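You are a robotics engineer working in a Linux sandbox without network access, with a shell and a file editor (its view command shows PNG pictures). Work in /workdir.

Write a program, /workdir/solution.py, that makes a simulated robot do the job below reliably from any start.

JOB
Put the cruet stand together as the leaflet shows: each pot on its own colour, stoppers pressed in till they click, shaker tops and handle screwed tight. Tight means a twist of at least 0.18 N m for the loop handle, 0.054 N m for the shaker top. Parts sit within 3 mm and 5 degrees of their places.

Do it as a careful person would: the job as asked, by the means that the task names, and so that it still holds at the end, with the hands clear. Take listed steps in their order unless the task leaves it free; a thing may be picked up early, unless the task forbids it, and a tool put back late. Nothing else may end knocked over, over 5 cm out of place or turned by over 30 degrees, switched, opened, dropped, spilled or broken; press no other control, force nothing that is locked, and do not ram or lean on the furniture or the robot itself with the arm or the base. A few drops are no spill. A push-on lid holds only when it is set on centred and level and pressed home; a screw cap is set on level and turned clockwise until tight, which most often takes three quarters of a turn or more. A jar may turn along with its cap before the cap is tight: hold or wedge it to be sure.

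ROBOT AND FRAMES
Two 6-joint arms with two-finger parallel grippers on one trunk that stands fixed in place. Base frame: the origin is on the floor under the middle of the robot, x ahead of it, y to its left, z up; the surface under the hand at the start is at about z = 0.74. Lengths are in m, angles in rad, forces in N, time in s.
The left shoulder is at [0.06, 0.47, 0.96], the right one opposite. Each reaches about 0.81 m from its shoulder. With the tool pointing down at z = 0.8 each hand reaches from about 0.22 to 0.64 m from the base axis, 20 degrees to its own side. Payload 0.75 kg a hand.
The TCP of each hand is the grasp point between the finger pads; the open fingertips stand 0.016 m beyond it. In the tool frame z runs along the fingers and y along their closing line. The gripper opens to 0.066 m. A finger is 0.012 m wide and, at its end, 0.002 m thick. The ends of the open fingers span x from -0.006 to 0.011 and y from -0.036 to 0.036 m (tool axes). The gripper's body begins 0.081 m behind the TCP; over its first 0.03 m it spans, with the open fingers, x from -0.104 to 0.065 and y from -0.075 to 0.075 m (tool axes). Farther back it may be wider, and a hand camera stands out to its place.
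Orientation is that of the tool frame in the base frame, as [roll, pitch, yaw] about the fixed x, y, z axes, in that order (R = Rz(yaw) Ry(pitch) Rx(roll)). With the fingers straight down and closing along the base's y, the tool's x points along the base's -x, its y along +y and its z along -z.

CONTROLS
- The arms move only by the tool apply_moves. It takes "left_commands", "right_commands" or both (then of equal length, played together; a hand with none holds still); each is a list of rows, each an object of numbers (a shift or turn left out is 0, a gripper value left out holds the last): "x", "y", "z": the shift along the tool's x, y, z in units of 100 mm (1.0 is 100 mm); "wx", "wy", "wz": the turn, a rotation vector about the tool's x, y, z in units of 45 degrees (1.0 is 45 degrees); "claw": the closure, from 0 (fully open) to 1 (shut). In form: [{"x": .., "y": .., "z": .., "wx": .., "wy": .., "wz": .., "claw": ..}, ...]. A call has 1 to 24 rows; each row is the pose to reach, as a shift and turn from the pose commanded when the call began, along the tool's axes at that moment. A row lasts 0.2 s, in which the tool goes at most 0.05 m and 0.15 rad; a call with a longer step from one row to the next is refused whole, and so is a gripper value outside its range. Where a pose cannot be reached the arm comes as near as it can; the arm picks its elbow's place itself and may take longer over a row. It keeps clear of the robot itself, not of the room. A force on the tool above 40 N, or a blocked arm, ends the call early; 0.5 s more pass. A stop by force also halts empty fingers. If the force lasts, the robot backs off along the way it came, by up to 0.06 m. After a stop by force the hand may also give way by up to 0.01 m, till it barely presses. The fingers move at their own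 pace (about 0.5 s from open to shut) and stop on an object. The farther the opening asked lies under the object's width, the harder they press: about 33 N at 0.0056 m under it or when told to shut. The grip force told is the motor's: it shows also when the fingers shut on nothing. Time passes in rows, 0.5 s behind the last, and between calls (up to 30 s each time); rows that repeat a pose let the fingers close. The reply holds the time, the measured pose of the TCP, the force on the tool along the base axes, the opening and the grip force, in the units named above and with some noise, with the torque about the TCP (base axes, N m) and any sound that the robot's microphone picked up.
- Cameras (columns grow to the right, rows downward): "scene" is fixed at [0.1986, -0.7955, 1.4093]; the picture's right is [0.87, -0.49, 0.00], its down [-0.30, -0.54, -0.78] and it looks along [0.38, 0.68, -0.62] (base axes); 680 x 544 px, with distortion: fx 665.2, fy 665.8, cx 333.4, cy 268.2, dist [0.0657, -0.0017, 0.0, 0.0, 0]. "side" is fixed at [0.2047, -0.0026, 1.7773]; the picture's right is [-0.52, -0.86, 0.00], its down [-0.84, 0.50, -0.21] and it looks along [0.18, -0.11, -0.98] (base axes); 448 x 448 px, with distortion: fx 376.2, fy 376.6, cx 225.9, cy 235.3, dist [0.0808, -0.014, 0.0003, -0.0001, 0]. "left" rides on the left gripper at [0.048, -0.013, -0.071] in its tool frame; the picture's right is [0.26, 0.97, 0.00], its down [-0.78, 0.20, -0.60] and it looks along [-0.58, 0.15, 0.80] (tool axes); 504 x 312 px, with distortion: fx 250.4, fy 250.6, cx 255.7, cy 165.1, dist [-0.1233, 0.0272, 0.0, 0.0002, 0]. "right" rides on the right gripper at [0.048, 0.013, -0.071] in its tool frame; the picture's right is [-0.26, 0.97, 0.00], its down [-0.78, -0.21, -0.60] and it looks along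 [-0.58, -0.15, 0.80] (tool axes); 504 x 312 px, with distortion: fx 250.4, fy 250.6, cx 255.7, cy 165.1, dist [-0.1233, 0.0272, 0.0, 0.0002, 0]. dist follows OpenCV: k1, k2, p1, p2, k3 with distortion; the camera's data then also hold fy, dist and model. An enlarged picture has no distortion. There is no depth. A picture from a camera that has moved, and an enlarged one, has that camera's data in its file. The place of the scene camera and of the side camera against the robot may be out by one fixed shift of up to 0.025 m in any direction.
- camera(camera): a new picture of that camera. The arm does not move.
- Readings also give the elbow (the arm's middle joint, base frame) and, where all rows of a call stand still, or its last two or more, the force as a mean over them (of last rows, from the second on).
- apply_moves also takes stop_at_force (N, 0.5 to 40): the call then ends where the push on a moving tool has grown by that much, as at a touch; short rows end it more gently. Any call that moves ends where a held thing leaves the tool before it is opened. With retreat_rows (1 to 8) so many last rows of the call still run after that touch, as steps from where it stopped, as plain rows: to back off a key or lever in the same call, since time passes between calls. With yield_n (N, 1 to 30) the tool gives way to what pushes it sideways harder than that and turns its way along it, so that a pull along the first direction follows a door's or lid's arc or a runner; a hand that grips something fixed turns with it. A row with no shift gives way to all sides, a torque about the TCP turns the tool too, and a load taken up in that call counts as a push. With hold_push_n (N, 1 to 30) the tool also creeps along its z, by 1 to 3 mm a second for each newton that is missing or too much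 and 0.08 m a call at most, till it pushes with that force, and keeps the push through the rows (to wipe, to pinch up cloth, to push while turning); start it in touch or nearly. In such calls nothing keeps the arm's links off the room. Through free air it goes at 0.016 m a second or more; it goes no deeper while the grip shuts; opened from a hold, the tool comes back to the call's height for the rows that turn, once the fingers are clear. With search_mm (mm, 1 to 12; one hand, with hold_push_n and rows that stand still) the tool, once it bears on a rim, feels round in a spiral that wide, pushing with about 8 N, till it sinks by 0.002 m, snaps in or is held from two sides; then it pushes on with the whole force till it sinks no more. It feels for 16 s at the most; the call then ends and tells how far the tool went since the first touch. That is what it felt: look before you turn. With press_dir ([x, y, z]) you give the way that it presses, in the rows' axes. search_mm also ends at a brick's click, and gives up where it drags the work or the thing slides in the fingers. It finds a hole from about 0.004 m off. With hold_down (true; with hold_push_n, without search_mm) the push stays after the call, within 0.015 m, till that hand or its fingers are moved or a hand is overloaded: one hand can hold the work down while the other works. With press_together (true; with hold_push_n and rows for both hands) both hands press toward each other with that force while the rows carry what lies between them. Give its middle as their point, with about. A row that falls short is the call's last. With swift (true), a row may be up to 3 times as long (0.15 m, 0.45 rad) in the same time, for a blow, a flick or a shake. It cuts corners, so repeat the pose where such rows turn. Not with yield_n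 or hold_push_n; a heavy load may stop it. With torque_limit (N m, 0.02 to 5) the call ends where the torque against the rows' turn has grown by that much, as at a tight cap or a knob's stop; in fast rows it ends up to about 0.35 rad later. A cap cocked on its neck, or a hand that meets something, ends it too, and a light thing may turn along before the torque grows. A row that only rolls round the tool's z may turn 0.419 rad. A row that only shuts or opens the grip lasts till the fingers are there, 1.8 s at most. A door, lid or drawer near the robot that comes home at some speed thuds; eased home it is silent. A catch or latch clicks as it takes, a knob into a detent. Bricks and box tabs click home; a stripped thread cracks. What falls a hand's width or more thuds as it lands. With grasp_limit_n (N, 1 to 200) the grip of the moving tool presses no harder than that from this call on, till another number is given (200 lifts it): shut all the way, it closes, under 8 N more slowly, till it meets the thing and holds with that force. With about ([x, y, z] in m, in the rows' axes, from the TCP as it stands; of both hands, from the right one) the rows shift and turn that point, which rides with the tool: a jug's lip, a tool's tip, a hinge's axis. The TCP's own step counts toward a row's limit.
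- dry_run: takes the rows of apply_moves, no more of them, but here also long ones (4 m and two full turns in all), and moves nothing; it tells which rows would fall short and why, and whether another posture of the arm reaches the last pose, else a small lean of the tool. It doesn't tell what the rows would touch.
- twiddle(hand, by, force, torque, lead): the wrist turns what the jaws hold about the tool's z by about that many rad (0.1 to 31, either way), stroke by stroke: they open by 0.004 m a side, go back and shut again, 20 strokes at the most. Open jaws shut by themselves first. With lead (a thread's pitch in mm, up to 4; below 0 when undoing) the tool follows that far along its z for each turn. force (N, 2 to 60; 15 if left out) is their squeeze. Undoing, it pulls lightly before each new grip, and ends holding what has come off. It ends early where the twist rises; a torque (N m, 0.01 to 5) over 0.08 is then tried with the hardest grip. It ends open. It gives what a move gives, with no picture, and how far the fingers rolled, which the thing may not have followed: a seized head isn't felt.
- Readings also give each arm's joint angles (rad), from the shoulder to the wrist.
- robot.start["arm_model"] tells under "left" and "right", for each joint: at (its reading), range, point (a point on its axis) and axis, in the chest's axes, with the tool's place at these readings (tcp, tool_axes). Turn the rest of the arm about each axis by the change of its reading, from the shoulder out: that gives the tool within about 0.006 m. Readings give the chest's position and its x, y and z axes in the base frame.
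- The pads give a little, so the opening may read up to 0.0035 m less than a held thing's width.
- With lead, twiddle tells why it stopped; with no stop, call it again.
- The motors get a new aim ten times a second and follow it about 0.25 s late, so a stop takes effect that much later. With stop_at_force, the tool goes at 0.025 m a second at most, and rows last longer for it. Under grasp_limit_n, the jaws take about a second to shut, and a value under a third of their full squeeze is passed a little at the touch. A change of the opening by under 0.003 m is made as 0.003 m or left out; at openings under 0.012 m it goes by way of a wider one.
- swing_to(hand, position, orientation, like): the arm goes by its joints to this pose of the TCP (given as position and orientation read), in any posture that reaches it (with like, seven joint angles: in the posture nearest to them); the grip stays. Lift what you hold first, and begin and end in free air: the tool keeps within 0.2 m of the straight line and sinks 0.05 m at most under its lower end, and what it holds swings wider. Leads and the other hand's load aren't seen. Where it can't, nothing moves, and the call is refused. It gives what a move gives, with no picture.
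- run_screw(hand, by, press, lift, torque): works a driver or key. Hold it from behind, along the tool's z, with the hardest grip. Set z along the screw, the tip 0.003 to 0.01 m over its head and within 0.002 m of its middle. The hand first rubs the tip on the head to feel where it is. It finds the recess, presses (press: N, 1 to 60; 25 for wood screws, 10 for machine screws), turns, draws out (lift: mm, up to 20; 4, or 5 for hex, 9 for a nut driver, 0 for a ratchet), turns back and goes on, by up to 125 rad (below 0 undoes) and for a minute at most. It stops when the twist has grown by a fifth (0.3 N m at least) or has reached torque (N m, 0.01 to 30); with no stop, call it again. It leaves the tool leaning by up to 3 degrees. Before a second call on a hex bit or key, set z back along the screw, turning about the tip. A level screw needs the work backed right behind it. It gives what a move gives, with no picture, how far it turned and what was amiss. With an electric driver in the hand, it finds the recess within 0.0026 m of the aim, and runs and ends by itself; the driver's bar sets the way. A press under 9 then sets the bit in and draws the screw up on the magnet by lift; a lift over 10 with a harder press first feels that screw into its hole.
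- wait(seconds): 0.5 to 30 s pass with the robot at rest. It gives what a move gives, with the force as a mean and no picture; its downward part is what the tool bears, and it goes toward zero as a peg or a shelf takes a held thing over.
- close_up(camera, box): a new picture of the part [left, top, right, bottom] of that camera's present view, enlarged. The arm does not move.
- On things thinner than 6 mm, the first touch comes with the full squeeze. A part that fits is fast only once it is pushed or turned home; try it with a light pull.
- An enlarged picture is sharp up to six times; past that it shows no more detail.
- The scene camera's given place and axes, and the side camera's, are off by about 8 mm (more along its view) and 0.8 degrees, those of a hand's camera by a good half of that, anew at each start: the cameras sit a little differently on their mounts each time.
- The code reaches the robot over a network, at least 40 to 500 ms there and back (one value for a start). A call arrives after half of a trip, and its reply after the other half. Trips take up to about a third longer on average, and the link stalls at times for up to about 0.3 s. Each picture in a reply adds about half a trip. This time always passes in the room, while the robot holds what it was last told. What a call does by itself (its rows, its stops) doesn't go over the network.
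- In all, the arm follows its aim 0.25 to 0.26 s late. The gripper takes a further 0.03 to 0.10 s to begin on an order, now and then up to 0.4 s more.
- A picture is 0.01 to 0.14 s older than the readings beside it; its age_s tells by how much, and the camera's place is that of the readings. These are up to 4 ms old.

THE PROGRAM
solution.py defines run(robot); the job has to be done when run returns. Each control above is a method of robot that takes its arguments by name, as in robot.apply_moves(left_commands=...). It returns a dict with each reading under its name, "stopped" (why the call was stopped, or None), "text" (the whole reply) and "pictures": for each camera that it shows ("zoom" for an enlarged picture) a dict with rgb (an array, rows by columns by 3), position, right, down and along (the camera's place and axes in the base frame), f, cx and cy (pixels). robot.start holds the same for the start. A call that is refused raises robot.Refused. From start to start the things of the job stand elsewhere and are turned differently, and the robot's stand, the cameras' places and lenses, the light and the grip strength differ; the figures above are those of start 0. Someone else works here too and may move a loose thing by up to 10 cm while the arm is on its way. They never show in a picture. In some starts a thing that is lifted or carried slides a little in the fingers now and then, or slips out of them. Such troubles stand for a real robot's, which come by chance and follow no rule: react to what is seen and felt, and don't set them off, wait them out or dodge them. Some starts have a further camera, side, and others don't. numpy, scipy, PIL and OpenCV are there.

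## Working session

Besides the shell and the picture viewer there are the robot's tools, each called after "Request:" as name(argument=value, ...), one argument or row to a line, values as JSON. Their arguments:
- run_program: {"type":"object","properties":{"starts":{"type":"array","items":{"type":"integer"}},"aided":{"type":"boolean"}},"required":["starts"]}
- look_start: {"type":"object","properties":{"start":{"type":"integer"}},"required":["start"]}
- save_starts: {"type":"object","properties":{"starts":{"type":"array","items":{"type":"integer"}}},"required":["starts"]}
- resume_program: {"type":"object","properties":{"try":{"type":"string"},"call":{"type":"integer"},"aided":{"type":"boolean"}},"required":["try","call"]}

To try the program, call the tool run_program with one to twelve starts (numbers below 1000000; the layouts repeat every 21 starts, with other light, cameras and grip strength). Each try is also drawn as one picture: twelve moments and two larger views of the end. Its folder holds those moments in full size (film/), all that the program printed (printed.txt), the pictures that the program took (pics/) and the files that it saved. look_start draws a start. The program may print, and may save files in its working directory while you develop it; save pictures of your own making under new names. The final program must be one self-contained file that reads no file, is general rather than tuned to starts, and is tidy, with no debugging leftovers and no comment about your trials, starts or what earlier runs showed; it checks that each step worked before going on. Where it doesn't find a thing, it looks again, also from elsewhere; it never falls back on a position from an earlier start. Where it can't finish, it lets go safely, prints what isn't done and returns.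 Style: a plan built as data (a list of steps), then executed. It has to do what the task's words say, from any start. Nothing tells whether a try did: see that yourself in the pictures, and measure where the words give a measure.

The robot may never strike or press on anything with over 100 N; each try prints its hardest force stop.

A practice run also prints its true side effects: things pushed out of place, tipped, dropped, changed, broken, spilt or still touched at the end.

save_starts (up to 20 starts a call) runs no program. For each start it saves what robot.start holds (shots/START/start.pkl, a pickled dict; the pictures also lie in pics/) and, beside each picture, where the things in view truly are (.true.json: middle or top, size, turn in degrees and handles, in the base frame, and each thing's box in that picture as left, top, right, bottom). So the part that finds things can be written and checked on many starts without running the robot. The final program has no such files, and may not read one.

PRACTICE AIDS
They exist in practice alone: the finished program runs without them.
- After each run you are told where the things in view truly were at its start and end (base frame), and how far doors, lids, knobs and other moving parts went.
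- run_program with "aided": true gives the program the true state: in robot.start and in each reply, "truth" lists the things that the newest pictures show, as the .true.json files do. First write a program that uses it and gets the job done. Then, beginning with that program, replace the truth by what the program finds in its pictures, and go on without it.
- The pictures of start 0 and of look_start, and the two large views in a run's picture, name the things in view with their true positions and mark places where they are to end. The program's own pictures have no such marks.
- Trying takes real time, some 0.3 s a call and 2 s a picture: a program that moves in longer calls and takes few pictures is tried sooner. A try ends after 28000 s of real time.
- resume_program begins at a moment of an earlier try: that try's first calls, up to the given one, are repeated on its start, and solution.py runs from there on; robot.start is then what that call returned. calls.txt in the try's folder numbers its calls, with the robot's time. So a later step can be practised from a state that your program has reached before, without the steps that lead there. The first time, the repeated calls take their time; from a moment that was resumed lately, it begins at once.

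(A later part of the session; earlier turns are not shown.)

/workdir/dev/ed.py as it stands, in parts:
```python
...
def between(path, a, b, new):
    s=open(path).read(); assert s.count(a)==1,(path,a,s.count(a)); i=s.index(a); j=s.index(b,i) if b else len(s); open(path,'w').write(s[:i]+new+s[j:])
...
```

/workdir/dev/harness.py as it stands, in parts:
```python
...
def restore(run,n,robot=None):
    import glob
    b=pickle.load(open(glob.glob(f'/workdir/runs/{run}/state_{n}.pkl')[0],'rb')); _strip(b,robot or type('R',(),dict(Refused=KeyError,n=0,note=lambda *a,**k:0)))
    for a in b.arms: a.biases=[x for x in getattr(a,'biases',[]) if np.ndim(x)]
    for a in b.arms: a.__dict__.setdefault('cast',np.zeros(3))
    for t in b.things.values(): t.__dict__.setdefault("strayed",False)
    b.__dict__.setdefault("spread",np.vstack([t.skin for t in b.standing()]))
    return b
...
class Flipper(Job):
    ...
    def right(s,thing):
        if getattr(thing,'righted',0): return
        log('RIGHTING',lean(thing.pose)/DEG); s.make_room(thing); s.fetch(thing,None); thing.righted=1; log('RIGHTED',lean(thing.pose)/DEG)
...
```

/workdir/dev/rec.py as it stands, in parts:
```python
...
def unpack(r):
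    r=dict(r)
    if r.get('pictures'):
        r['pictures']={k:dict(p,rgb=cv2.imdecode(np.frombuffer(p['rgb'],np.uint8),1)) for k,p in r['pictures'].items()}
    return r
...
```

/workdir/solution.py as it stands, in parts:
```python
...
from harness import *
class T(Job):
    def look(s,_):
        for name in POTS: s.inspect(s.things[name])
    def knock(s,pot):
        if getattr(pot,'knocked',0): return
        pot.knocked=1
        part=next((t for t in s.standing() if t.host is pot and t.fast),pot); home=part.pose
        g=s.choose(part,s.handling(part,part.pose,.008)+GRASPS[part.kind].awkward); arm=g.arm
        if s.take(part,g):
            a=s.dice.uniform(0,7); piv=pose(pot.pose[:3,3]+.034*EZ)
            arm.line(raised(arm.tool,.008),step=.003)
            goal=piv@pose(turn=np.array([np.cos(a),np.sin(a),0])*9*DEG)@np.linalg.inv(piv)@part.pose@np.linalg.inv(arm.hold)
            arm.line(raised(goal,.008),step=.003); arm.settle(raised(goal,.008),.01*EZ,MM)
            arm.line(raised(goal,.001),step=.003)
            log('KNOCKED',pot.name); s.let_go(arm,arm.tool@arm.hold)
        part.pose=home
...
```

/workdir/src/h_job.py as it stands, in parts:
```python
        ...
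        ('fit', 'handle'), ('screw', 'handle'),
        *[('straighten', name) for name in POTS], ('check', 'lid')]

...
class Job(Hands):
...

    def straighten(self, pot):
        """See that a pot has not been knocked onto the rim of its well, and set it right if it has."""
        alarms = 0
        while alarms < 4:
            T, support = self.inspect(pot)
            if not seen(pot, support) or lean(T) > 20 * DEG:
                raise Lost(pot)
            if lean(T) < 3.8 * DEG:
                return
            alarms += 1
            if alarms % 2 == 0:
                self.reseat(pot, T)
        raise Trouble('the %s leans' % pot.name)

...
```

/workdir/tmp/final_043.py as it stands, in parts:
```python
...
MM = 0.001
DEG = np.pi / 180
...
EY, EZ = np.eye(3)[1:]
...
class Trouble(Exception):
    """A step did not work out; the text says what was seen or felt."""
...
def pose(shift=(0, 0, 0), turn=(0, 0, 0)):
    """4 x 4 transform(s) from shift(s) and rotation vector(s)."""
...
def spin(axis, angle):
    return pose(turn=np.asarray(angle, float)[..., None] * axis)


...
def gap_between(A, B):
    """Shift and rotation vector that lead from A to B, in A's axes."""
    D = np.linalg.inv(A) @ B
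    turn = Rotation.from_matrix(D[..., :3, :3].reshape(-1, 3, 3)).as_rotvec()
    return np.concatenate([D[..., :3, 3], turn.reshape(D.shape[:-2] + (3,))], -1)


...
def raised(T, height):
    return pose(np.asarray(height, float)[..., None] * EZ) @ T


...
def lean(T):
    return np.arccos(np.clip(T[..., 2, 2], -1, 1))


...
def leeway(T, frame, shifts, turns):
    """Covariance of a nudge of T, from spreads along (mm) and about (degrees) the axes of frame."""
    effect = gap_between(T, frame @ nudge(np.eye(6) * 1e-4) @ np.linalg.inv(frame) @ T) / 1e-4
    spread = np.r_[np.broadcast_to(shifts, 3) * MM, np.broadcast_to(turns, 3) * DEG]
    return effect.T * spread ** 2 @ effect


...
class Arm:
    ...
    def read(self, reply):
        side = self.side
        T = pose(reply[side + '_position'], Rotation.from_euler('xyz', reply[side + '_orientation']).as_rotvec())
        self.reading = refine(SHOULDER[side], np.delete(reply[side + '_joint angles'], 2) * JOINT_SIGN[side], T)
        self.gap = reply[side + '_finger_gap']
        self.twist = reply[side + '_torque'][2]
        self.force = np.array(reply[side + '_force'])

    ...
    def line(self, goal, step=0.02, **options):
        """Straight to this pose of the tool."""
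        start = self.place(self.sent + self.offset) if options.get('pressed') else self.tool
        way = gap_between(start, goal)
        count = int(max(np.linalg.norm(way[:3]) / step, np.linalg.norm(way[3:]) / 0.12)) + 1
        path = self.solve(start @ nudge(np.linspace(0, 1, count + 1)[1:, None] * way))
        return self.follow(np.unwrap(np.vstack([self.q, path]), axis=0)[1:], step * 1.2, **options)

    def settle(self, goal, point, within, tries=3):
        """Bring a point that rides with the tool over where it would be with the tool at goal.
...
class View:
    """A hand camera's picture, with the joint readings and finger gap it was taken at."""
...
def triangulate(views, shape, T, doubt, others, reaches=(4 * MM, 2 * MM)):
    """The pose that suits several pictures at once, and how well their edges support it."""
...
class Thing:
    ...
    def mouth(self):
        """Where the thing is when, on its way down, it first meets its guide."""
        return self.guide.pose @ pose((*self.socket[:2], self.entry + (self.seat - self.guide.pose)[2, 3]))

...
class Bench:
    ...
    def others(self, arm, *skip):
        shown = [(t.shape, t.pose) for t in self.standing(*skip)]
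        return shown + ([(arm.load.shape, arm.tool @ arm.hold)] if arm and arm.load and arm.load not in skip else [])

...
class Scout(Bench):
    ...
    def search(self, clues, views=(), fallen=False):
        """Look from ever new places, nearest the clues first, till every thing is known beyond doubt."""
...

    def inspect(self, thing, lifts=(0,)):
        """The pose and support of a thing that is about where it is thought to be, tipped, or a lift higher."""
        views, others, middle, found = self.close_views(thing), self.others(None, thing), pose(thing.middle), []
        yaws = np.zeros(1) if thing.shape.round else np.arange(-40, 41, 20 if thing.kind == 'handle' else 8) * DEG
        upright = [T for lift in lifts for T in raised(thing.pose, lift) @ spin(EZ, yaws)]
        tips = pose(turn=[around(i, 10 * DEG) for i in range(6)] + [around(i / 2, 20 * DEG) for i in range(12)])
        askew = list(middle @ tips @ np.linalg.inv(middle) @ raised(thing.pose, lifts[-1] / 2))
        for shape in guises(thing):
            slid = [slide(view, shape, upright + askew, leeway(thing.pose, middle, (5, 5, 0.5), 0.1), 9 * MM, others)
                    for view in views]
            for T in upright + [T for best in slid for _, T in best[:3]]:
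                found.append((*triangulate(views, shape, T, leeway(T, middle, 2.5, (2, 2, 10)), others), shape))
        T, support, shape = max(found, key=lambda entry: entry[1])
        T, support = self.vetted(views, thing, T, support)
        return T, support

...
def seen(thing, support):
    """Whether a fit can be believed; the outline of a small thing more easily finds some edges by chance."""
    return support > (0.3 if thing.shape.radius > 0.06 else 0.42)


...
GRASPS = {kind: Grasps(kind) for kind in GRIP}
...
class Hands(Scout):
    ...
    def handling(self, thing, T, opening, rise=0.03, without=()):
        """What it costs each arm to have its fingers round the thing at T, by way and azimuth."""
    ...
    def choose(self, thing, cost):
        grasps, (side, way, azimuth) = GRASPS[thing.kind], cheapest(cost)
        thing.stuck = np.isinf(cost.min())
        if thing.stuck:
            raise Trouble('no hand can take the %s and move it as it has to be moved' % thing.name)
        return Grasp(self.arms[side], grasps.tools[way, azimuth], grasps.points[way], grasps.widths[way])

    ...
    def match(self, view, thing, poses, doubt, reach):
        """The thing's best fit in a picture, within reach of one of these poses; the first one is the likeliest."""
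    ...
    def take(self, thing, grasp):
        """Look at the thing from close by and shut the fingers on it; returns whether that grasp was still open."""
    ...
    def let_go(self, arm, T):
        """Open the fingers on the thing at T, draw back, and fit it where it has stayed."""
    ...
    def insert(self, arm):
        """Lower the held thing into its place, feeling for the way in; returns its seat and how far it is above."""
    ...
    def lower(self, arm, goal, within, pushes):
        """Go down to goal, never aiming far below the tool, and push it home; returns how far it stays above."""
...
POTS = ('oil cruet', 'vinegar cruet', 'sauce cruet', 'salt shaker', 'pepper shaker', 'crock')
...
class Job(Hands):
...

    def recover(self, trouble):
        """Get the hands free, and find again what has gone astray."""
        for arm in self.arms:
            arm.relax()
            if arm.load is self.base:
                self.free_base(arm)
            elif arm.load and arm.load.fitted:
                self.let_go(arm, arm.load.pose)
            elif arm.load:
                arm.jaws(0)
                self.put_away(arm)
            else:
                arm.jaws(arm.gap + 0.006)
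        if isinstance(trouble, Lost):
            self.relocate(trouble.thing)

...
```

```bash
cd /workdir; cp solution.py tmp/test_straighten.py; cp tmp/final_043.py solution.py; grep -v "^ *File\|^Traceback\|^  " runs/046_start226/log.txt | cut -c1-200 | head -90; cat tmp/simall.out | cut -c1-260
```

```text
[1178 0] RESUME 1178
[1185 1490] inspect oil cruet 0.35  [-0.2   0.3   1.14] [0.82 0.24 4.14]
[1193 1510] inspect vinegar cruet 0.59  [ 0.94 -1.96  0.61] [ 0.46  0.34 -2.37]
[1200 1524] inspect sauce cruet 0.62  [ 0.96 -2.87  0.4 ] [-1.14 -1.22 -3.75]
[1208 1545] inspect salt shaker 0.34  [ 0.58  1.72 -1.11] [ 0.53  0.13 -1.69]
[1214 1556] inspect pepper shaker 0.51  [0.58 1.49 0.6 ] [ 1.3  -0.04 -1.94]
[1221 1569] inspect crock 0.35  [-1.38 -0.79  4.32] [ -0.28  -0.08 -12.23]
[1221 1569] == knock pepper shaker
[1221 1569] TROUBLE PicklingError("Can't pickle <class '<run_path>.T'>: import of module '<run_path>' failed") Traceback (most recent call last):
_pickle.PicklingError: Can't pickle <class '<run_path>.T'>: import of module '<run_path>' failed

[1231 1585] inspect oil cruet 0.52  [ 2.23 -0.83 -0.92] [-0.   -0.6  -2.98]
[1240 1604] inspect vinegar cruet 0.61  [ 1.29 -1.97  0.75] [-0.04 -0.2   0.22]
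[1248 1624] inspect sauce cruet 0.62  [ 2.48 -1.77 -0.59] [-0.12 -1.48  1.52]
[1255 1641] inspect salt shaker 0.32  [5.32 2.29 0.97] [ 8.91 -4.13  1.92]
[1261 1650] inspect pepper shaker 0.38  [-3.7   1.33 -0.  ] [ 5.72 14.13  6.75]
[1267 1661] inspect crock 0.41  [0.26 1.31 0.26] [ 0.27  0.41 -5.62]
[1271 1668]     bare -2
[1271 1668] measure second top sup 0.74 share 1.00  [ 1.55 -2.26 -0.66] [ 0.   -0.06  0.  ]
[1273 1669] review rest 0.88/0.4
[1276 1672] take second top left miss [ 0.38 -0.18  0.4 ] gap 34.3 of 52 at [ 1.36 -0.06  8.53] tilt 20 q [ -20.   29.   99.  -24.   43. -108.] [-3.7  2.6  1.7]
[1279 1676] KNOCKED pepper shaker
[1285 1681]     bare -24
[1285 1681] measure second top sup 0.74 share 1.00  [ 0.19 -0.36  0.27] [-0.37 -0.25  0.12]
[1285 1681] == straighten pepper shaker
[1285 1681] TROUBLE PicklingError("Can't pickle <class '<run_path>.T'>: import of module '<run_path>' failed") Traceback (most recent call last):
_pickle.PicklingError: Can't pickle <class '<run_path>.T'>: import of module '<run_path>' failed

[1296 1702] inspect oil cruet 0.42  [ 1.67 -3.82  0.85] [-0.2  -0.17  0.72]
[1304 1722] inspect vinegar cruet 0.62  [ 1.23 -1.78  0.5 ] [0.   0.15 1.21]
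[1312 1742] inspect sauce cruet 0.66  [ 1.69 -0.14 -0.03] [-0.36  0.04 -1.41]
[1319 1758] inspect salt shaker 0.35  [-2.34 -0.25 -1.23] [-1.81  1.52 -2.45]
[1325 1770] inspect pepper shaker 0.40  [ 4.58 -0.21  1.28] [-3.34 -7.48  3.22]
[1331 1783] inspect crock 0.50  [-0.35 -1.29 -0.51] [ 0.22 -0.06 -0.86]
[1337 1792] inspect pepper shaker 0.40  [-2.3   2.05  0.53] [ 3.4   8.4  -0.67]
[1337 1792] TROUBLE Lost('the pepper shaker is not where it was expected') 
[1351 1810] base 0.09 0.06 0.05 0.05 0.05 0.05 0.05 0.05
[1351 1810] find_base 0.5518921574399794 [0.51 0.2  0.74] -139.62095457162425
[1357 1822] inspect pepper shaker 0.41  [ 1.8   2.32 -1.11] [-0.05 -2.07 -8.81]
[1363 1832] inspect oil cruet 0.57  [ 0.31  0.38 -1.16] [-0.03 -0.55  2.4 ]
[1369 1843] inspect vinegar cruet 0.57  [-0.4   0.86 -0.6 ] [ 0.22 -0.01 -0.29]
[1376 1860] inspect sauce cruet 0.61  [ 1.47  1.25 -0.24] [ 0.07 -0.35  1.39]
[1382 1872] inspect salt shaker 0.35  [-1.24 -0.01  4.13] [-0.15  0.24 -1.45]
[1388 1882] inspect pepper shaker 0.43  [-2.19  1.95  0.27] [-0.28  3.44 -5.53]
[1394 1893] inspect crock 0.48  [-1.    5.42  1.7 ] [ 8.47 -2.13 -2.49]
[1400 1904] inspect pepper shaker 0.42  [-1.46  3.74  1.02] [  7.52   6.25 -12.73]
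[1400 1904] TROUBLE Lost('the pepper shaker is not where it was expected') 
[1415 1925] base 0.07 0.05 0.05 0.05 0.05 0.04 0.04 0.04
[1415 1925] find_base 0.6128462496285536 [0.51 0.2  0.74] -138.1488274667037
[1422 1940] inspect pepper shaker 0.40  [-1.74  4.83  0.76] [3.86 5.8  1.1 ]
[1428 1951] inspect oil cruet 0.56  [-2.04 -0.47 -0.91] [ 0.28 -0.04  6.89]
[1434 1962] inspect vinegar cruet 0.59  [-1.99  1.79 -0.1 ] [-0.04  0.   -6.04]
[1442 1983] inspect sauce cruet 0.60  [0.96 2.3  0.07] [ 0.4  -0.02 -1.39]
[1450 2002] inspect salt shaker 0.29  [ 0.48 -0.71  0.49] [0.19 0.67 6.71]
[1456 2015] inspect pepper shaker 0.39  [-1.25  2.35 -1.21] [-0.3   1.09  7.13]
[1463 2028] inspect crock 0.41  [-1.9   2.02  1.04] [ 7.06 -2.02  2.38]
[1470 2042] inspect pepper shaker 0.38  [0.26 6.38 0.82] [9.95 0.6  5.47]
[1470 2042] TROUBLE Lost('the pepper shaker is not where it was expected') 
[1484 2058] base 0.08 0.07 0.05 0.05 0.04 0.04 0.04 0.03
[1484 2058] find_base 0.5338636804555519 [0.51 0.2  0.74] -139.27608251971938
[1490 2073] inspect pepper shaker 0.42  [-0.51  7.48  1.29] [11.25  1.73 -7.06]
[1496 2082] inspect oil cruet 0.54  [-2.09  1.38 -0.06] [ 1.58 -0.48 -1.75]
[1502 2091] inspect vinegar cruet 0.60  [-1.83  1.9   0.54] [0.93 0.59 2.23]
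[1508 2103] inspect sauce cruet 0.61  [ 0.98  2.7  -0.36] [-0.28 -0.29 -2.78]
[1514 2114] inspect salt shaker 0.40  [1.51 4.17 0.48] [ 8.33 -3.57  6.72]
[1520 2129] inspect pepper shaker 0.43  [-1.49  7.62  0.68] [8.15 2.4  3.61]
[1527 2145] inspect crock 0.42  [ 0.92  0.38 -0.78] [-0.61 -1.43  5.49]
[1533 2156] inspect pepper shaker 0.35  [6.35 6.04 1.72] [  2.02 -19.34  -0.38]
[1533 2156] TROUBLE Lost('the pepper shaker is not where it was expected') 
[1548 2175] base 0.09 0.05 0.05 0.05 0.04 0.04 0.03 0.03
[1548 2175] find_base 0.5932931510613608 [0.51 0.2  0.74] -137.61433986892246
[1555 2191] inspect pepper shaker 0.35  [ 2.51 -1.26  1.62] [-2.02 -0.93  6.32]
[1564 2213] inspect oil cruet 0.58  [-0.94 -0.51 -0.8 ] [ 0.02 -0.01  2.01]
[1571 2229] inspect vinegar cruet 0.54  [-0.63  2.09 -0.27] [0.42 0.41 1.98]
[1579 2246] inspect sauce cruet 0.59  [2.94 3.62 0.23] [-0.05 -0.17  0.14]
[1587 2266] inspect salt shaker 0.33  [-2.3  -8.59  3.47] [-9.03 -2.98 -6.43]
[1594 2280] inspect pepper shaker 0.40  [0.11 3.93 0.9 ] [1.88 2.09 1.96]
[1601 2294] inspect crock 0.49  [1.1  2.47 0.4 ] [ 3.12 -1.22  1.13]
[1607 2303] inspect pepper shaker 0.37  [1.13 8.41 0.4 ] [9.1  3.67 2.05]
[1607 2303] TROUBLE Lost('the pepper shaker is not where it was expected') 
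[1621 2319] base 0.1 0.1 0.07 0.06 0.05 0.05 0.05 0.04
[1621 2319] find_base 0.6018830497439349 [0.51 0.2  0.74] -141.3130055985047
[1628 2335] inspect pepper shaker 0.37  [-2.23  9.    2.27] [9.4  4.28 9.68]
[1635 2351] inspect oil cruet 0.59  [3.04 0.31 0.01] [ 0.    0.01 -1.82]
[1643 2372] inspect vinegar cruet 0.63  [ 1.89  0.6  -0.16] [ 0.16  0.11 -1.53]
[1650 2386] inspect sauce cruet 0.66  [ 1.4   0.47 -0.17] [-0.37 -0.44 -0.15]
[1656 2398] inspect salt shaker 0.32  [-1.44  0.19  0.04] [-2.87  0.39  2.82]
[1662 2408] inspect pepper shaker 0.41  [-5.37  7.63  2.53] [4.25 7.94 1.69]
[1668 2418] inspect crock 0.52  [-0.59  2.3   0.95] [-0.28  0.3   1.51]
[1675 2435] inspect pepper shaker 0.42  [-2.07 -1.57  2.17] [-8.23  0.74  3.63]
21 36s takes 19 [ 0.45 -0.15] second_top DRAG19 gallery 80 80 290  
22 60s takes 22 [ 0.41 -0.06] first_top second_top crock DRAG15 oil_stopper sauce_stopper 110 110 290  
23 56s takes 21 [ 0.39 -0.09] crock DRAG11 sauce_stopper 110 110 295  
24 46s takes 20 [0.48 0.13] DRAG6 collar oil_stopper first_top 110 110 290  
25 44s takes 20 [ 0.44 -0.1 ] vinegar_stopper second_top DRAG13 110 110 290  
26 42s takes 18 [ 0.43 -0.09] liner DRAG14 110 110 290  
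27 51s takes 19 [0.44 0.1 ] vinegar_stopper DRAG10 collar 110 110 295  
28 40s takes 18 [ 0.44 -0.1 ] collar DRAG13 110 110 290  
29 44s takes 19 [ 0.45 -0.1 ] collar salt_shaker DRAG17 110 110 295  
30 68s takes 26 [ 0.41 -0.06] oil_cruet sauce_cruet oil_stopper first_top crock lid DRAG28 oil_stopper sauce_stopper 110 second_top 110 290  
31 42s takes 18 [ 0.41 -0.08] liner DRAG7 105 105 295  
32 42s takes 18 [0.51 0.24] DRAG6 sauce_cruet 105 105 295  
33 47s takes 19 [ 0.42 -0.09] pepper_shaker DRAG9 110 110 handle 295  
34 45s takes 18 [0.39 0.04] salt_shaker DRAG11 110 110 295  
35 43s takes 20 [ 0.45 -0.12] sauce_stopper first_top DRAG12 110 110 295  
36 39s takes 17 [ 0.42 -0.08] DRAG6 105 105 295  
37 51s takes 21 [0.48 0.18] collar oil_stopper first_top DRAG14 55 55 liner 290  
38 51s takes 19 [ 0.43 -0.1 ] sauce_stopper liner DRAG17 105 105 290  
39 38s takes 17 [ 0.44 -0.1 ] DRAG5 105 105 290  
40 61s takes 21 [0.37 0.06] collar vinegar_stopper handle DRAG18 oil_stopper 110 80 295  
41 39s takes 19 [ 0.43 -0.09] lid DRAG13 110 110 handle 290  
```

```bash
cd /workdir
python3 - <<'E'
import re,glob,numpy as np
for key in ('top','lid','stopper'):
    rows=[]
    for f in sorted(glob.glob('runs/03[0189]_start*/log.txt')):
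        for l in open(f):
            m=re.search(r'inspect ([a-z ]*%s) (\d\.\d+) P? ?\[(.*?)\] \[(.*?)\]'%key,l)
            if m: rows.append((float(m[2]),*map(float,m[3].split()),*map(float,m[4].split())))
    r=np.array(rows); r=r[r[:,0]>.42]
    print(key,len(r),'sup',np.percentile(r[:,0],[0,10,50]).round(2),'xy',np.sort(np.hypot(r[:,1],r[:,2])).round(1)[-8:],'lean',np.sort(np.hypot(r[:,4],r[:,5])).round(1))
E
cat > tmp/t46.py <<'E'
import sys; sys.path[:0]=['/workdir/src','/workdir/dev']
from harness import *; import rec,re
j=restore('039_start226',1178); j.shunned=[]
i=1178; views={}
for name,k,r in rec.read('046_start226'):
    if name in('note','start') or 'refused' in r: continue
    i+=1
    if 'left_position' in r:
        for arm in j.arms: arm.read(r)
    if name=='close_up':
        j.robot.n=i; views[i]=View(list(rec.unpack(r)['pictures'].values())[0],j.arms[k['camera']=='right'])
ks=sorted(views); pairs=[]
for l in open('/workdir/runs/046_start226/log.txt'):
    m=re.match(r'\[(\d+) \d+\] inspect ([a-z ]+) \d',l)
    if m: n=int(m[1]); pairs.append((n,m[2],[views[k] for k in ks if k<=n][-2:]))
CROWN={'oil cruet':'oil stopper','vinegar cruet':'vinegar stopper','sauce cruet':'sauce stopper','salt shaker':'first top','pepper shaker':'second top','crock':'lid'}
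if __name__=='__main__':
  for name in sys.argv[1:]:
    for n,nm,vs in pairs:
        if nm!=name: continue
        j.close_views=lambda t:vs; j.note=lambda *a,**k:0
        t=j.things[CROWN[nm]]; T,s=j.inspect(t); g=j.things['gallery']
        G,gs=triangulate(vs,g.shape,g.pose,leeway(g.pose,g.pose,(2,2,1),(.3,.3,1)),j.others(None,g))
        rel=(np.linalg.inv(G)@T)[:3,3]-j.things[nm].socket
        print(n,nm,'sup %.2f lean %.1f'%(s,lean(T)/DEG),T[:2,2]/DEG,(T-t.pose)[:3,3]*1e3,'gal %.2f'%gs,'rel',rel*1e3,'%.1f'%(1e3*np.hypot(*rel[:2])),[v.arm.side[0] for v in vs],flush=True)
E
export OMP_NUM_THREADS=1; (python3 tmp/t46.py "pepper shaker" > tmp/o1.txt 2>&1 & python3 tmp/t46.py "salt shaker" crock "oil cruet" > tmp/o2.txt 2>&1; wait); cat tmp/o1.txt tmp/o2.txt
```

```text
top 48 sup [0.56 0.61 0.65] xy [2.  2.  2.  2.1 2.1 2.2 2.4 4.2] lean [0.1 0.1 0.1 0.1 0.1 0.1 0.1 0.2 0.2 0.2 0.2 0.2 0.2 0.3 0.3 0.3 0.3 0.3
 0.3 0.3 0.3 0.3 0.3 0.4 0.4 0.4 0.4 0.5 0.5 0.5 0.5 0.5 0.5 0.5 0.5 0.5
 0.6 0.6 0.7 0.7 0.7 1.2 1.2 1.6 1.6 2.  6.7 8.8]
lid 22 sup [0.67 0.74 0.76] xy [1.9 2.1 2.1 2.2 2.6 3.3 4.4 6.1] lean [0.  0.1 0.2 0.3 0.3 0.3 0.3 0.3 0.3 0.4 0.5 0.5 0.5 0.5 0.6 0.6 0.6 0.6
 0.7 0.7 0.8 1. ]
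stopper 1 sup [0.61 0.61 0.61] xy [1.2] lean [0.3]
1214 pepper shaker sup 0.67 lean 0.2 [0.07 0.19] [ 1.3  -1.54 -0.63] gal 0.41 rel [-0.21 -0.43  9.71] 0.5 ['l', 'l']
1261 pepper shaker sup 0.65 lean 0.3 [0.16 0.22] [ 1.07 -1.58 -0.49] gal 0.43 rel [-0.32 -0.67 10.14] 0.7 ['l', 'l']
1325 pepper shaker sup 0.64 lean 9.4 [2.57 9.02] [2.81 0.07 0.68] gal 0.43 rel [-2.71 -0.51 10.86] 2.8 ['l', 'l']
1337 pepper shaker sup 0.65 lean 9.6 [2.57 9.17] [2.82 0.23 0.97] gal 0.42 rel [-2.33 -0.46 11.36] 2.4 ['l', 'l']
1357 pepper shaker sup 0.63 lean 9.4 [2.6  8.99] [3.   0.3  1.12] gal 0.45 rel [-2.37 -0.76 11.31] 2.5 ['l', 'l']
1388 pepper shaker sup 0.65 lean 8.9 [2.71 8.43] [2.8  0.4  1.44] gal 0.43 rel [-2.35 -1.15 12.1 ] 2.6 ['l', 'l']
1400 pepper shaker sup 0.66 lean 9.3 [2.7  8.87] [2.99 0.15 1.15] gal 0.46 rel [-2.22 -0.87 11.68] 2.4 ['l', 'l']
1422 pepper shaker sup 0.65 lean 9.0 [3.3  8.36] [2.41 0.54 0.42] gal 0.46 rel [-1.55 -1.02 10.94] 1.9 ['l', 'l']
1456 pepper shaker sup 0.63 lean 9.4 [2.64 9.02] [2.78 0.3  1.09] gal 0.43 rel [-2.25 -0.88 11.81] 2.4 ['l', 'l']
1470 pepper shaker sup 0.62 lean 9.2 [2.24 8.87] [3.15 0.21 0.94] gal 0.47 rel [-2.2  -0.56 11.39] 2.3 ['l', 'l']
1490 pepper shaker sup 0.66 lean 8.9 [2.51 8.54] [2.93 0.17 0.95] gal 0.46 rel [-2.18 -0.86 11.53] 2.3 ['l', 'l']
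1520 pepper shaker sup 0.68 lean 9.2 [3.19 8.59] [2.45 0.21 1.08] gal 0.44 rel [-1.99 -0.97 11.47] 2.2 ['l', 'l']
1533 pepper shaker sup 0.68 lean 9.1 [2.34 8.77] [2.92 0.4  0.92] gal 0.46 rel [-2.05 -0.98 11.65] 2.3 ['l', 'l']
1555 pepper shaker sup 0.68 lean 9.3 [2.86 8.85] [ 2.69 -0.34  1.58] gal 0.45 rel [-2.11 -1.33 12.47] 2.5 ['l', 'r']
1594 pepper shaker sup 0.60 lean 9.0 [2.77 8.55] [2.84 0.19 0.94] gal 0.43 rel [-2.32 -0.96 11.3 ] 2.5 ['l', 'l']
1607 pepper shaker sup 0.63 lean 9.2 [2.92 8.7 ] [2.68 0.29 1.18] gal 0.45 rel [-2.34 -0.86 11.67] 2.5 ['l', 'l']
1628 pepper shaker sup 0.64 lean 9.0 [2.48 8.63] [3.23 0.09 1.04] gal 0.44 rel [-2.36 -0.72 11.46] 2.5 ['l', 'l']
1662 pepper shaker sup 0.65 lean 9.2 [2.4  8.82] [2.61 0.02 1.1 ] gal 0.41 rel [-2.22 -0.7  11.67] 2.3 ['l', 'l']
1675 pepper shaker sup 0.68 lean 9.7 [3.02 9.2 ] [ 3.07 -0.27  1.54] gal 0.43 rel [-2.36 -1.11 12.27] 2.6 ['l', 'l']
1208 salt shaker sup 0.62 lean 0.5 [ 0.22 -0.46] [ 1.03 -1.79 -0.86] gal 0.35 rel [1.52 0.01 9.81] 1.5 ['l', 'l']
1255 salt shaker sup 0.62 lean 0.2 [ 0.06 -0.17] [ 1.1  -1.47 -0.91] gal 0.36 rel [1.22 0.32 9.99] 1.3 ['l', 'l']
1319 salt shaker sup 0.63 lean 0.4 [0.22 0.3 ] [ 1.55 -1.2  -0.87] gal 0.35 rel [ 1.17 -0.01  9.45] 1.2 ['l', 'l']
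1382 salt shaker sup 0.62 lean 0.3 [-0.02 -0.27] [ 0.94 -1.35 -0.71] gal 0.35 rel [1.13 0.13 9.98] 1.1 ['l', 'l']
1450 salt shaker sup 0.61 lean 0.2 [-0.12 -0.15] [ 0.59 -1.79 -0.55] gal 0.37 rel [ 0.67 -0.33  9.7 ] 0.7 ['l', 'l']
1514 salt shaker sup 0.63 lean 0.2 [0.04 0.19] [ 1.57 -1.23 -0.78] gal 0.38 rel [ 1.16 -0.35  9.81] 1.2 ['l', 'l']
1587 salt shaker sup 0.63 lean 0.1 [ 0.13 -0.05] [ 0.88 -1.3  -0.76] gal 0.37 rel [ 1.11 -0.11  9.96] 1.1 ['l', 'l']
1656 salt shaker sup 0.61 lean 0.3 [-0.07  0.33] [ 0.74 -1.73 -0.4 ] gal 0.39 rel [ 1.03 -0.32  9.83] 1.1 ['l', 'l']
1221 crock sup 0.72 lean 0.1 [-0.01  0.08] [ 0.76 -1.83 -1.94] gal 0.42 rel [ 1.43  2.13 10.7 ] 2.6 ['l', 'l']
1267 crock sup 0.71 lean 0.9 [-0.27  0.84] [ 0.56 -2.61 -2.  ] gal 0.42 rel [ 2.2   2.29 10.62] 3.2 ['l', 'l']
1331 crock sup 0.73 lean 0.4 [-0.16  0.39] [ 0.14 -1.82 -2.13] gal 0.37 rel [ 1.85  2.11 10.67] 2.8 ['l', 'l']
1394 crock sup 0.66 lean 0.7 [-0.24  0.63] [ 0.71 -1.97 -1.72] gal 0.42 rel [ 1.55  3.06 11.12] 3.4 ['l', 'l']
1463 crock sup 0.74 lean 0.1 [-0.09  0.07] [ 0.38 -1.99 -1.72] gal 0.38 rel [ 1.38  2.15 11.01] 2.6 ['l', 'l']
1527 crock sup 0.71 lean 0.3 [-0.19  0.25] [ 0.73 -1.22 -2.23] gal 0.39 rel [ 0.81  1.74 10.18] 1.9 ['l', 'l']
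1601 crock sup 0.72 lean 0.2 [-0.06  0.21] [ 0.56 -1.47 -1.89] gal 0.40 rel [ 1.52  2.18 11.01] 2.7 ['l', 'l']
1668 crock sup 0.74 lean 0.2 [-0.12 -0.13] [ 0.44 -1.27 -2.28] gal 0.40 rel [ 1.6   1.83 10.26] 2.4 ['l', 'l']
1185 oil cruet sup 0.60 lean 1.0 [0.9  0.36] [ 1.52 -2.71 -2.19] gal 0.38 rel [-0.94  0.57 54.06] 1.1 ['l', 'r']
1231 oil cruet sup 0.57 lean 0.8 [ 0.54 -0.63] [ 0.54 -1.22 -2.15] gal 0.39 rel [ 0.22  0.23 53.64] 0.3 ['l', 'l']
1296 oil cruet sup 0.61 lean 1.5 [1.37 0.58] [ 0.44 -2.82 -2.13] gal 0.43 rel [-0.32 -0.09 54.21] 0.3 ['l', 'r']
1363 oil cruet sup 0.62 lean 0.8 [0.51 0.55] [ 0.62 -2.3  -1.96] gal 0.41 rel [ 0.55  0.34 53.98] 0.6 ['l', 'l']
1428 oil cruet sup 0.60 lean 1.1 [0.83 0.66] [ 0.83 -2.14 -1.73] gal 0.41 rel [-0.72  0.1  54.19] 0.7 ['l', 'l']
1496 oil cruet sup 0.57 lean 2.0 [1.9 0.5] [ 0.01 -1.88 -2.45] gal 0.44 rel [-0.35 -0.   53.8 ] 0.3 ['l', 'l']
1564 oil cruet sup 0.60 lean 0.8 [-0.76  0.11] [ 0.74 -2.47 -1.75] gal 0.43 rel [-1.17  0.21 54.3 ] 1.2 ['l', 'r']
1635 oil cruet sup 0.61 lean 0.7 [ 0.64 -0.14] [ 0.77 -2.83 -2.11] gal 0.40 rel [-0.52  0.21 53.98] 0.6 ['l', 'r']
```

```bash
cd /workdir; grep -E "inspect (first|second) top" runs/03[0189]_start*/log.txt | awk '{print}' | python3 -c "
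import sys,re,numpy as np
for l in sys.stdin:
    v=list(map(float,re.findall(r'\[([^\[\]]*)\]',l)[-1].split()))
    if np.hypot(*v[:2])>3: print(l.strip())"
python3 - <<'E'
import sys; sys.path.insert(0,'dev'); from ed import *
sub(H,"""        *[('straighten', name) for name in POTS], ('check', 'lid')]""",
"""        ('straighten', 'oil stopper'), ('straighten', 'vinegar stopper'), ('straighten', 'sauce stopper'),
        ('straighten', 'first top'), ('straighten', 'second top'), ('check', 'lid')]""")
between(H,"    def straighten(self, pot):","    def recover(self, trouble):",'''    def straighten(self, part):
        """See from its stopper or top that a pot has not been knocked onto its well's rim, or else set it right."""
        alarms = 0
        for _ in range(5):
            T, support = self.inspect(part, pivot=part.host.mouth[:3, 3])
            if seen(part, support) and lean(T) < 3.8 * DEG:
                return
            alarms += seen(part, support) and lean(T) < 15 * DEG
            if alarms == 2:
                self.reseat(part, T)
                alarms = 0
        raise Trouble('the %s is not seen to stand upright' % part.host.name)

    def reseat(self, part, T):
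        """Lift a leaning pot a little by the part that is fast on it, now at T, and let it down upright."""
        home, part.pose = pose((part.host.seat - part.pose)[:3, 3] * (1, 1, 0)) @ part.pose, T
        try:
            grasp = self.choose(part, self.handling(part, T, 0.008) + GRASPS[part.kind].awkward)
            if self.take(part, grasp):
                arm, upright = grasp.arm, home @ spin(EZ, gap_between(home, part.pose)[5])
                goal = upright @ np.linalg.inv(arm.hold)
                arm.line(raised(goal, 6 * MM), step=0.003)
                arm.settle(raised(goal, 6 * MM), (np.linalg.inv(goal) @ part.host.seat)[:3, 3], MM)
                self.lower(arm, goal, 2 * MM, (5,))
                self.let_go(arm, upright)
        except Lost:
            raise Trouble('the hand gets no hold on the %s' % part.name) from None
        finally:
            part.pose = home

''')
sub(S,"def inspect(self, thing, lifts=(0,)):","def inspect(self, thing, lifts=(0,), pivot=None):")
sub(S,"""        askew = list(middle @ tips @ np.linalg.inv(middle) @ raised(thing.pose, lifts[-1] / 2))
""","""        pivot = thing.middle if pivot is None else pivot
        askew = list(pose(pivot) @ tips @ pose(-pivot) @ raised(thing.pose, lifts[-1] / 2))
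""")
E
sed -i 's/^class T(Job):/class T(Job):\n    def checkpoint(s): pass/; s/^    plan=.*/    plan=[p for n in ("second top","oil stopper","first top","sauce stopper") for p in(("knock",SEATS[n][0]),("straighten",n))]+[("straighten","vinegar stopper"),("check","lid")]/' tmp/test_straighten.py
sed -i 's/^    def straighten.*//; s/^    def knock(s,pot):/    def straighten(s,part):\n        if not getattr(part,"ok",0): super().straighten(part); part.ok=1\n    def knock(s,pot):/' tmp/test_straighten.py
cat tmp/test_straighten.py; python3 - <<'E'
import sys; sys.path[:0]=['/workdir/tmp']
from t46 import *
for n,nm,vs in [p for p in pairs if p[1] in('pepper shaker','sauce cruet','vinegar cruet')][:12]:
    j.close_views=lambda t:vs; j.note=lambda *a,**k:0
    t=j.things[CROWN[nm]]; T,s=j.inspect(t,pivot=t.host.mouth[:3,3]); print(n,nm,'%.2f %.1f'%(s,lean(T)/DEG),(t.host.mouth-t.host.seat)[:3,3]*1e3)
E
cp tmp/test_straighten.py solution.py
```

```text
runs/038_start219/log.txt:[834 1219] inspect first top 0.68  [-0.34  1.79  0.15] [-8.56  1.87 -8.98]
runs/039_start229/log.txt:[901 1536] inspect first top 0.56  [-2.41  3.39  0.72] [ 6.62 -0.73 -0.6 ]
import sys; sys.path[:0]=['/workdir/dev']
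import harness
from harness import *
class T(Job):
    def checkpoint(s): pass
    def look(s,_):
        for name in POTS: s.inspect(s.things[name])
    def straighten(s,part):
        if not getattr(part,"ok",0): super().straighten(part); part.ok=1
    def knock(s,pot):
        if getattr(pot,'knocked',0): return
        pot.knocked=1
        part=next((t for t in s.standing() if t.host is pot and t.fast),pot); home=part.pose
        g=s.choose(part,s.handling(part,part.pose,.008)+GRASPS[part.kind].awkward); arm=g.arm
        if s.take(part,g):
            a=s.dice.uniform(0,7); piv=pose(pot.pose[:3,3]+.034*EZ)
            arm.line(raised(arm.tool,.008),step=.003)
            goal=piv@pose(turn=np.array([np.cos(a),np.sin(a),0])*9*DEG)@np.linalg.inv(piv)@part.pose@np.linalg.inv(arm.hold)
            arm.line(raised(goal,.008),step=.003); arm.settle(raised(goal,.008),.01*EZ,MM)
            arm.line(raised(goal,.001),step=.003)
            log('KNOCKED',pot.name); s.let_go(arm,arm.tool@arm.hold)
        part.pose=home
def run(robot):
    def before(job): job.__class__=T; job.shunned=[]
    plan=[p for n in ("second top","oil stopper","first top","sauce stopper") for p in(("knock",SEATS[n][0]),("straighten",n))]+[("straighten","vinegar stopper"),("check","lid")]
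    harness.main(robot,resume=('039',1178),plan=plan,before=before)
1193 vinegar cruet 0.58 0.8 [ 0.23 -0.27 37.5 ]
1200 sauce cruet 0.61 1.1 [-0.12 -0.33 37.5 ]
1214 pepper shaker 0.67 0.2 [-0.35 -0.06 37.5 ]
1240 vinegar cruet 0.65 0.3 [ 0.23 -0.27 37.5 ]
1248 sauce cruet 0.63 1.2 [-0.12 -0.33 37.5 ]
1261 pepper shaker 0.65 0.3 [-0.35 -0.06 37.5 ]
1304 vinegar cruet 0.60 0.9 [ 0.23 -0.27 37.5 ]
1312 sauce cruet 0.63 1.1 [-0.12 -0.33 37.5 ]
1325 pepper shaker 0.64 9.4 [-0.35 -0.06 37.5 ]
1337 pepper shaker 0.65 9.5 [-0.35 -0.06 37.5 ]
1357 pepper shaker 0.63 9.4 [-0.35 -0.06 37.5 ]
1369 vinegar cruet 0.59 0.3 [ 0.23 -0.27 37.5 ]
```

```bash
cd /workdir; for r in 038_start219:834 039_start229:901; do f=runs/${r%:*}/log.txt; n=${r#*:}; k=$(grep -n "^\[$n .*inspect first top" $f | cut -d: -f1); sed -n "$((k-12)),$((k+8))p" $f | cut -c1-210; echo ...; grep -E "inspect first top|TROUBLE|== (fit|screw) (first|second) top" $f | cut -c1-160; echo; done
```

```text
[815 1195] peephole [0. 0. 0.] 0.80 from 0.80
[817 1198] measure salt shaker sup 0.81 share 0.58  [ 0.74 -0.52 -0.65] [-0.31  0.23 -0.02]
[819 1200] probe [0. 0. 0.] from [-0.45  0.81  3.36]
[821 1202]     push 3 [-0.83  0.77  2.58] [ 0.1 -0.1  7.1]
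[821 1202]   at [-1.37  1.59 -0.42] [ 0.1 -0.1  7.1]
[822 1203]   down [0.05 2.09 2.49] [-4.4 -2.2  5.8]
[828 1208]     far 0.33 after 0.33
[828 1208]     bare -34
[828 1208]     either way -23 -21
[828 1208] measure first top sup 0.33 share 1.00  [ 0.31 -2.08  1.28] [-0.95 -0.41  0.7 ]
[834 1219]     bare -37
[834 1219]     either way -14 -35
[834 1219] inspect first top 0.68  [-0.34  1.79  0.15] [-8.56  1.87 -8.98]
[834 1219] sits first top [-0.34  1.79  0.15] 8.8
[834 1219] TROUBLE Trouble('the first top does not sit in its place') 
[838 1224] plan first top direct 0.6 pick 0.2 put 0.2
[842 1231]     bare -36
[842 1231]     either way 9 -27
[842 1231] measure first top sup 0.73 share 1.00  [ 0.42 -0.73  0.23] [ 0.15 -0.05  0.29]
[844 1232] review
[847 1236] take first top right miss [-0.15 -0.49 -0.49] gap 34.7 of 52 at [1.82 0.22 8.66] tilt 0 q [44. 36. 81. -9. 64. 39.] [0.2 0.5 5.1]
...
[764 1089] == fit first top
[776 1112] TROUBLE Lost('the first top is not where it was expected') 
[834 1219] inspect first top 0.68  [-0.34  1.79  0.15] [-8.56  1.87 -8.98]
[834 1219] TROUBLE Trouble('the first top does not sit in its place') 
[867 1255] == screw first top
[986 1394] inspect first top 0.65  [-1.14 -0.48 -1.19] [ 0.16 -0.2  -0.65]
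[986 1394] == fit second top
[1017 1439] == screw second top

[833 1436]    idle 0.04 [0.04 0.   0.03 0.01 0.03 0.05 0.05] [-1.13  0.17 -1.11] [ 1.4  0.7 13.5] gap 34.3
[840 1446] stroke gap 34.3 push 12.8 [-0.32 -0.02 -0.57] [ 0.3  2.4 15.2]
[847 1456]    idle 0.04 [ 0.02  0.04  0.    0.02 -0.01  0.01  0.06] [-0.74 -1.85 -1.82] [ 1.2  3.1 16.6] gap 34.3
[855 1467] stroke gap 34.3 push 11.4 [ 0.16 -0.18  0.02] [-2.3 -1.2 12.8]
[862 1478]    idle 0.04 [-0.01  0.    0.03  0.02  0.04  0.    0.  ] [-0.34 -1.31 -0.87] [ 1.1  2.3 15.6] gap 34.3
[872 1491] stroke gap 34.0 push 13.2 [ 0.56 -0.44  0.41] [ 3.5  5.5 14. ]
[878 1501]     STOPPED right stopped in row 3 (right hand): the held thing left the tool; the commanded pose is now the measured one [1.6 0.6 1.2]
[878 1501]    idle 0.04 [ 0.02  0.03  0.01  0.17  0.16 -0.05] [  7.52 -16.89 -10.96] [1.6 0.6 1.2] gap 0.0
[881 1504] TROUBLE Lost('the first top is not where it was expected') 
[895 1524] base 0.06 0.05 0.05 0.05 0.05 0.05 0.04 0.04
[895 1524] find_base 0.5767541966283128 [0.38 0.06 0.74] 155.99194995389965
[901 1536]     bare -44
[901 1536] inspect first top 0.56  [-2.41  3.39  0.72] [ 6.62 -0.73 -0.6 ]
[901 1536] sweep right [  54.99   56.3    43.28    0.     80.42 -145.01] -50.00831731522214
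[906 1549]     far 0.56 after 0.56
[906 1549]     bare -49
[906 1549] measure first top sup 0.56 share 1.00  [-0.07 -1.53  1.  ] [ 3.39  0.96 -0.65]
[917 1565] stroke gap 35.4 push 11.6 [ 1.16 -1.33 -1.11] [ 3.2  2.5 15.2]
[924 1575]    idle 0.08 [0.14 0.21 0.17 0.21 0.27 0.11 0.16] [ 0.91 -2.31 -3.43] [-1.8 -3.1 13.2] gap 34.0
[933 1592]     bare -33
[933 1592] inspect first top 0.61  [ 0.21 -0.63 -0.07] [ 0.1  -0.07  2.55]
...
[161 347] TROUBLE Lost('the vinegar stopper is not where it was expected') 
[304 602] TROUBLE Lost('the gallery is not where it was expected') 
[538 979] TROUBLE Trouble('the fingers do not get round the oil stopper') 
[752 1313] == fit first top
[781 1356] == screw first top
[881 1504] TROUBLE Lost('the first top is not where it was expected') 
[901 1536] inspect first top 0.56  [-2.41  3.39  0.72] [ 6.62 -0.73 -0.6 ]
[933 1592] inspect first top 0.61  [ 0.21 -0.63 -0.07] [ 0.1  -0.07  2.55]
[933 1592] == fit second top
[966 1643] == screw second top
```

Request:
resume_program(
  try="039_start226",
  call=1178,
)

```text
start 226: the program ran to its end; ended at 1773 s after 203 calls; force stops 0; side effects: none; picture: runs/047_start226/film.png
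truly, at the start (base frame, m): cruet base middle [0.604, 0.118, 0.777], turned 88.0 degrees; spacer collar middle [0.407, 0.144, 0.755], turned 105.0 degrees; ring gallery middle [0.619, 0.351, 0.75], turned -91.0 degrees; oil cruet middle [0.409, -0.101, 0.794], turned -56.0 degrees; vinegar cruet middle [0.582, -0.16, 0.794], turned -157.0 degrees; sauce cruet middle [0.486, -0.046, 0.794], turned -142.0 degrees; salt shaker middle [0.336, -0.004, 0.77], turned -29.0 degrees; mustard crock middle [0.425, 0.027, 0.766], turned -29.0 degrees; mustard liner middle [0.655, -0.099, 0.765], turned 27.0 degrees; mustard lid middle [0.276, 0.122, 0.753], turned 80.0 degrees; pepper shaker middle [0.385, -0.177, 0.77], turned -155.0 degrees; loop handle middle [0.299, 0.355, 0.748], turned 151.0 degrees; oil stopper middle [0.451, 0.127, 0.75], turned 164.0 degrees; vinegar stopper middle [0.466, 0.307, 0.75], turned 115.0 degrees; sauce stopper middle [0.396, 0.325, 0.75], turned 159.0 degrees; shaker top middle [0.305, -0.072, 0.75], turned -120.0 degrees
truly, at the end (base frame, m): cruet base middle [0.504, 0.198, 0.777], turned 130.0 degrees; spacer collar middle [0.504, 0.197, 0.767], turned 75.0 degrees; ring gallery middle [0.504, 0.196, 0.792], turned 130.0 degrees; oil cruet middle [0.514, 0.142, 0.806], turned 25.0 degrees; vinegar cruet middle [0.461, 0.161, 0.806], turned -103.0 degrees; sauce cruet middle [0.452, 0.215, 0.807], turned 145.0 degrees; salt shaker middle [0.556, 0.179, 0.783], turned -106.0 degrees; mustard crock middle [0.548, 0.233, 0.778], turned -7.0 degrees; mustard liner middle [0.548, 0.232, 0.787], turned 150.0 degrees; mustard lid middle [0.549, 0.232, 0.819], turned 94.0 degrees; pepper shaker middle [0.495, 0.252, 0.783], turned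 163.0 degrees; loop handle middle [0.504, 0.197, 0.874], turned -24.0 degrees; oil stopper middle [0.514, 0.142, 0.867], turned 9.0 degrees; vinegar stopper middle [0.461, 0.161, 0.867], turned -161.0 degrees; sauce stopper middle [0.453, 0.212, 0.868], turned 73.0 degrees; shaker top middle [0.494, 0.252, 0.815], turned 29.0 degrees
DONE calls 1381 clock 1773 real 423 cpu 42 rss 364
```

```bash
cd /workdir; cp tmp/final_043.py solution.py; grep -v "bare\|review" runs/047_start226/log.txt | cut -c1-200
```

```text
[1178 0] RESUME 1178
[1182 1480] measure second top sup 0.74 share 1.00  [ 1.64 -2.42 -0.83] [ 0.06 -0.11  0.12]
[1188 1486] take second top left miss [-0.14  0.07  0.03] gap 34.3 of 52 at [ 1.02 -0.17  8.87] tilt 20 q [ -20.   29.   99.  -24.   43. -108.] [-1.3  1.1  1.2]
[1194 1492] KNOCKED pepper shaker
[1200 1497]     far 0.70 after 0.70
[1200 1497] measure second top sup 0.70 share 1.00  [0.16 0.22 0.63] [-0.7  -0.87  0.19]
[1200 1497] == straighten second top
[1206 1505] inspect second top 0.65  [ 2.44 -4.55  0.38] [5.08 5.82 1.61]
[1212 1516] inspect second top 0.65  [ 2.66 -4.01  0.39] [ 3.17  6.02 -9.84]
[1217 1528] measure second top sup 0.74 share 1.00  [-0.98 -0.78  0.03] [ 0.08 -0.06 -0.34]
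[1225 1535] take second top left miss [ 0.05  0.07 -0.5 ] gap 34.7 of 52 at [ 0.7  -0.69  8.65] tilt 30 q [-17.  41.  78. -26.  71. -72.] [-1.7  0.7  1.9]
[1235 1543] measure second top sup 0.74 share 1.00  [-1.51 -1.72 -0.25] [ 1.14 -1.84  0.37]
[1241 1556] inspect second top 0.66  [-0.11 -1.4  -0.59] [ 0.55 -1.44 -1.73]
[1241 1556] == knock oil cruet
[1246 1569]     far 0.68 after 0.68
[1246 1569]     either way 47 5
[1246 1569] measure oil stopper sup 0.68 share 0.95  [ 0.12 -1.75 -0.97] [-0.06 -0.02 -0.03]
[1251 1574] take oil stopper left miss [ 0.24  0.64 -1.22] gap 17.9 of 36 at [ 1.    0.38 10.06] tilt 10 q [-39.  43.  59.  10.  75. -70.] [-1.8  1.3  3. ]
[1254 1578] KNOCKED oil cruet
[1260 1582]     far 0.59 after 0.36
[1260 1582]     either way 34 2
[1260 1582] measure oil stopper sup 0.59 share 0.95  [-13.02  -0.95  -3.19] [-3.41 -0.59  2.57]
[1260 1582] == straighten oil stopper
[1267 1595]     either way 45 1
[1267 1595] inspect oil stopper 0.62  [ 0.55 -2.73 -1.31] [ 0.95  0.57 -5.02]
[1267 1595] == knock salt shaker
[1272 1607]     far 0.61 after 0.61
[1272 1607] measure first top sup 0.61 share 0.95  [ 0.25 -2.19 -0.49] [ 0.05 -0.08 -0.02]
[1280 1615] take first top left miss [-0.35  0.36 -0.01] gap 34.3 of 52 at [0.76 0.3  8.67] tilt 50 q [-14.  52.  68. -56.  67. -69.] [-2.8  1.   2. ]
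[1286 1621] KNOCKED salt shaker
[1292 1626]     far 0.65 after 0.65
[1292 1626] measure first top sup 0.65 share 1.00  [1.3  0.7  0.16] [-0.46  1.07  0.59]
[1292 1626] == straighten first top
[1298 1638] inspect first top 0.58  [0.22 0.23 0.52] [-0.5  -8.28 -4.79]
[1305 1653] inspect first top 0.63  [0.66 0.67 0.41] [-0.45 -8.16 -5.05]
[1310 1668]     far 0.63 after 0.63
[1310 1668] measure first top sup 0.63 share 1.00  [-1.07 -0.92  0.34] [0.22 0.04 0.68]
[1318 1676] take first top left miss [-0.89  0.09 -0.71] gap 34.3 of 48 at [0.78 0.89 9.28] tilt 40 q [-16.  49.  72. -52.  62. -64.] [1.4 1.2 2.3]
[1329 1685]     far 0.63 after 0.63
[1329 1685] measure first top sup 0.63 share 1.00  [-0.19 -1.71 -0.05] [-0.65  1.11  1.33]
[1335 1697] inspect first top 0.63  [ 0.42 -1.54 -0.85] [ 0.01  0.95 -1.74]
[1335 1697] == knock sauce cruet
[1339 1707]     far 0.71 after 0.71
[1339 1707] measure sauce stopper sup 0.71 share 1.00  [ 0.04  0.14 -0.98] [ 0.01 -0.07  0.03]
[1345 1712] take sauce stopper left miss [-0.47  0.87  2.14] gap 18.3 of 36 at [1.64 0.59 6.75] tilt 0 q [-33.  27.  87.   0.  66. -22.] [-0.4  0.7  0.8]
[1348 1717] KNOCKED sauce cruet
[1354 1722]     far 0.54 after 0.46
[1354 1722] measure sauce stopper sup 0.54 share 1.00  [-6.5   4.85 -0.4 ] [ 2.91 -1.58 -1.61]
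[1354 1722] == straighten sauce stopper
[1362 1736] inspect sauce stopper 0.64  [ 1.91 -4.77 -1.29] [-0.5   1.74  1.84]
[1362 1736] == straighten vinegar stopper
[1370 1756] inspect vinegar stopper 0.62  [ 1.01 -0.91 -2.11] [-0.6   0.5   5.06]
[1370 1756] == check lid
[1376 1765] inspect lid 0.72  [ 1.83 -1.24 -2.6 ] [-0.11 -0.42  0.01]
[1376 1765] sits lid [ 2.55 -1.95 -2.6 ] 0.4
```

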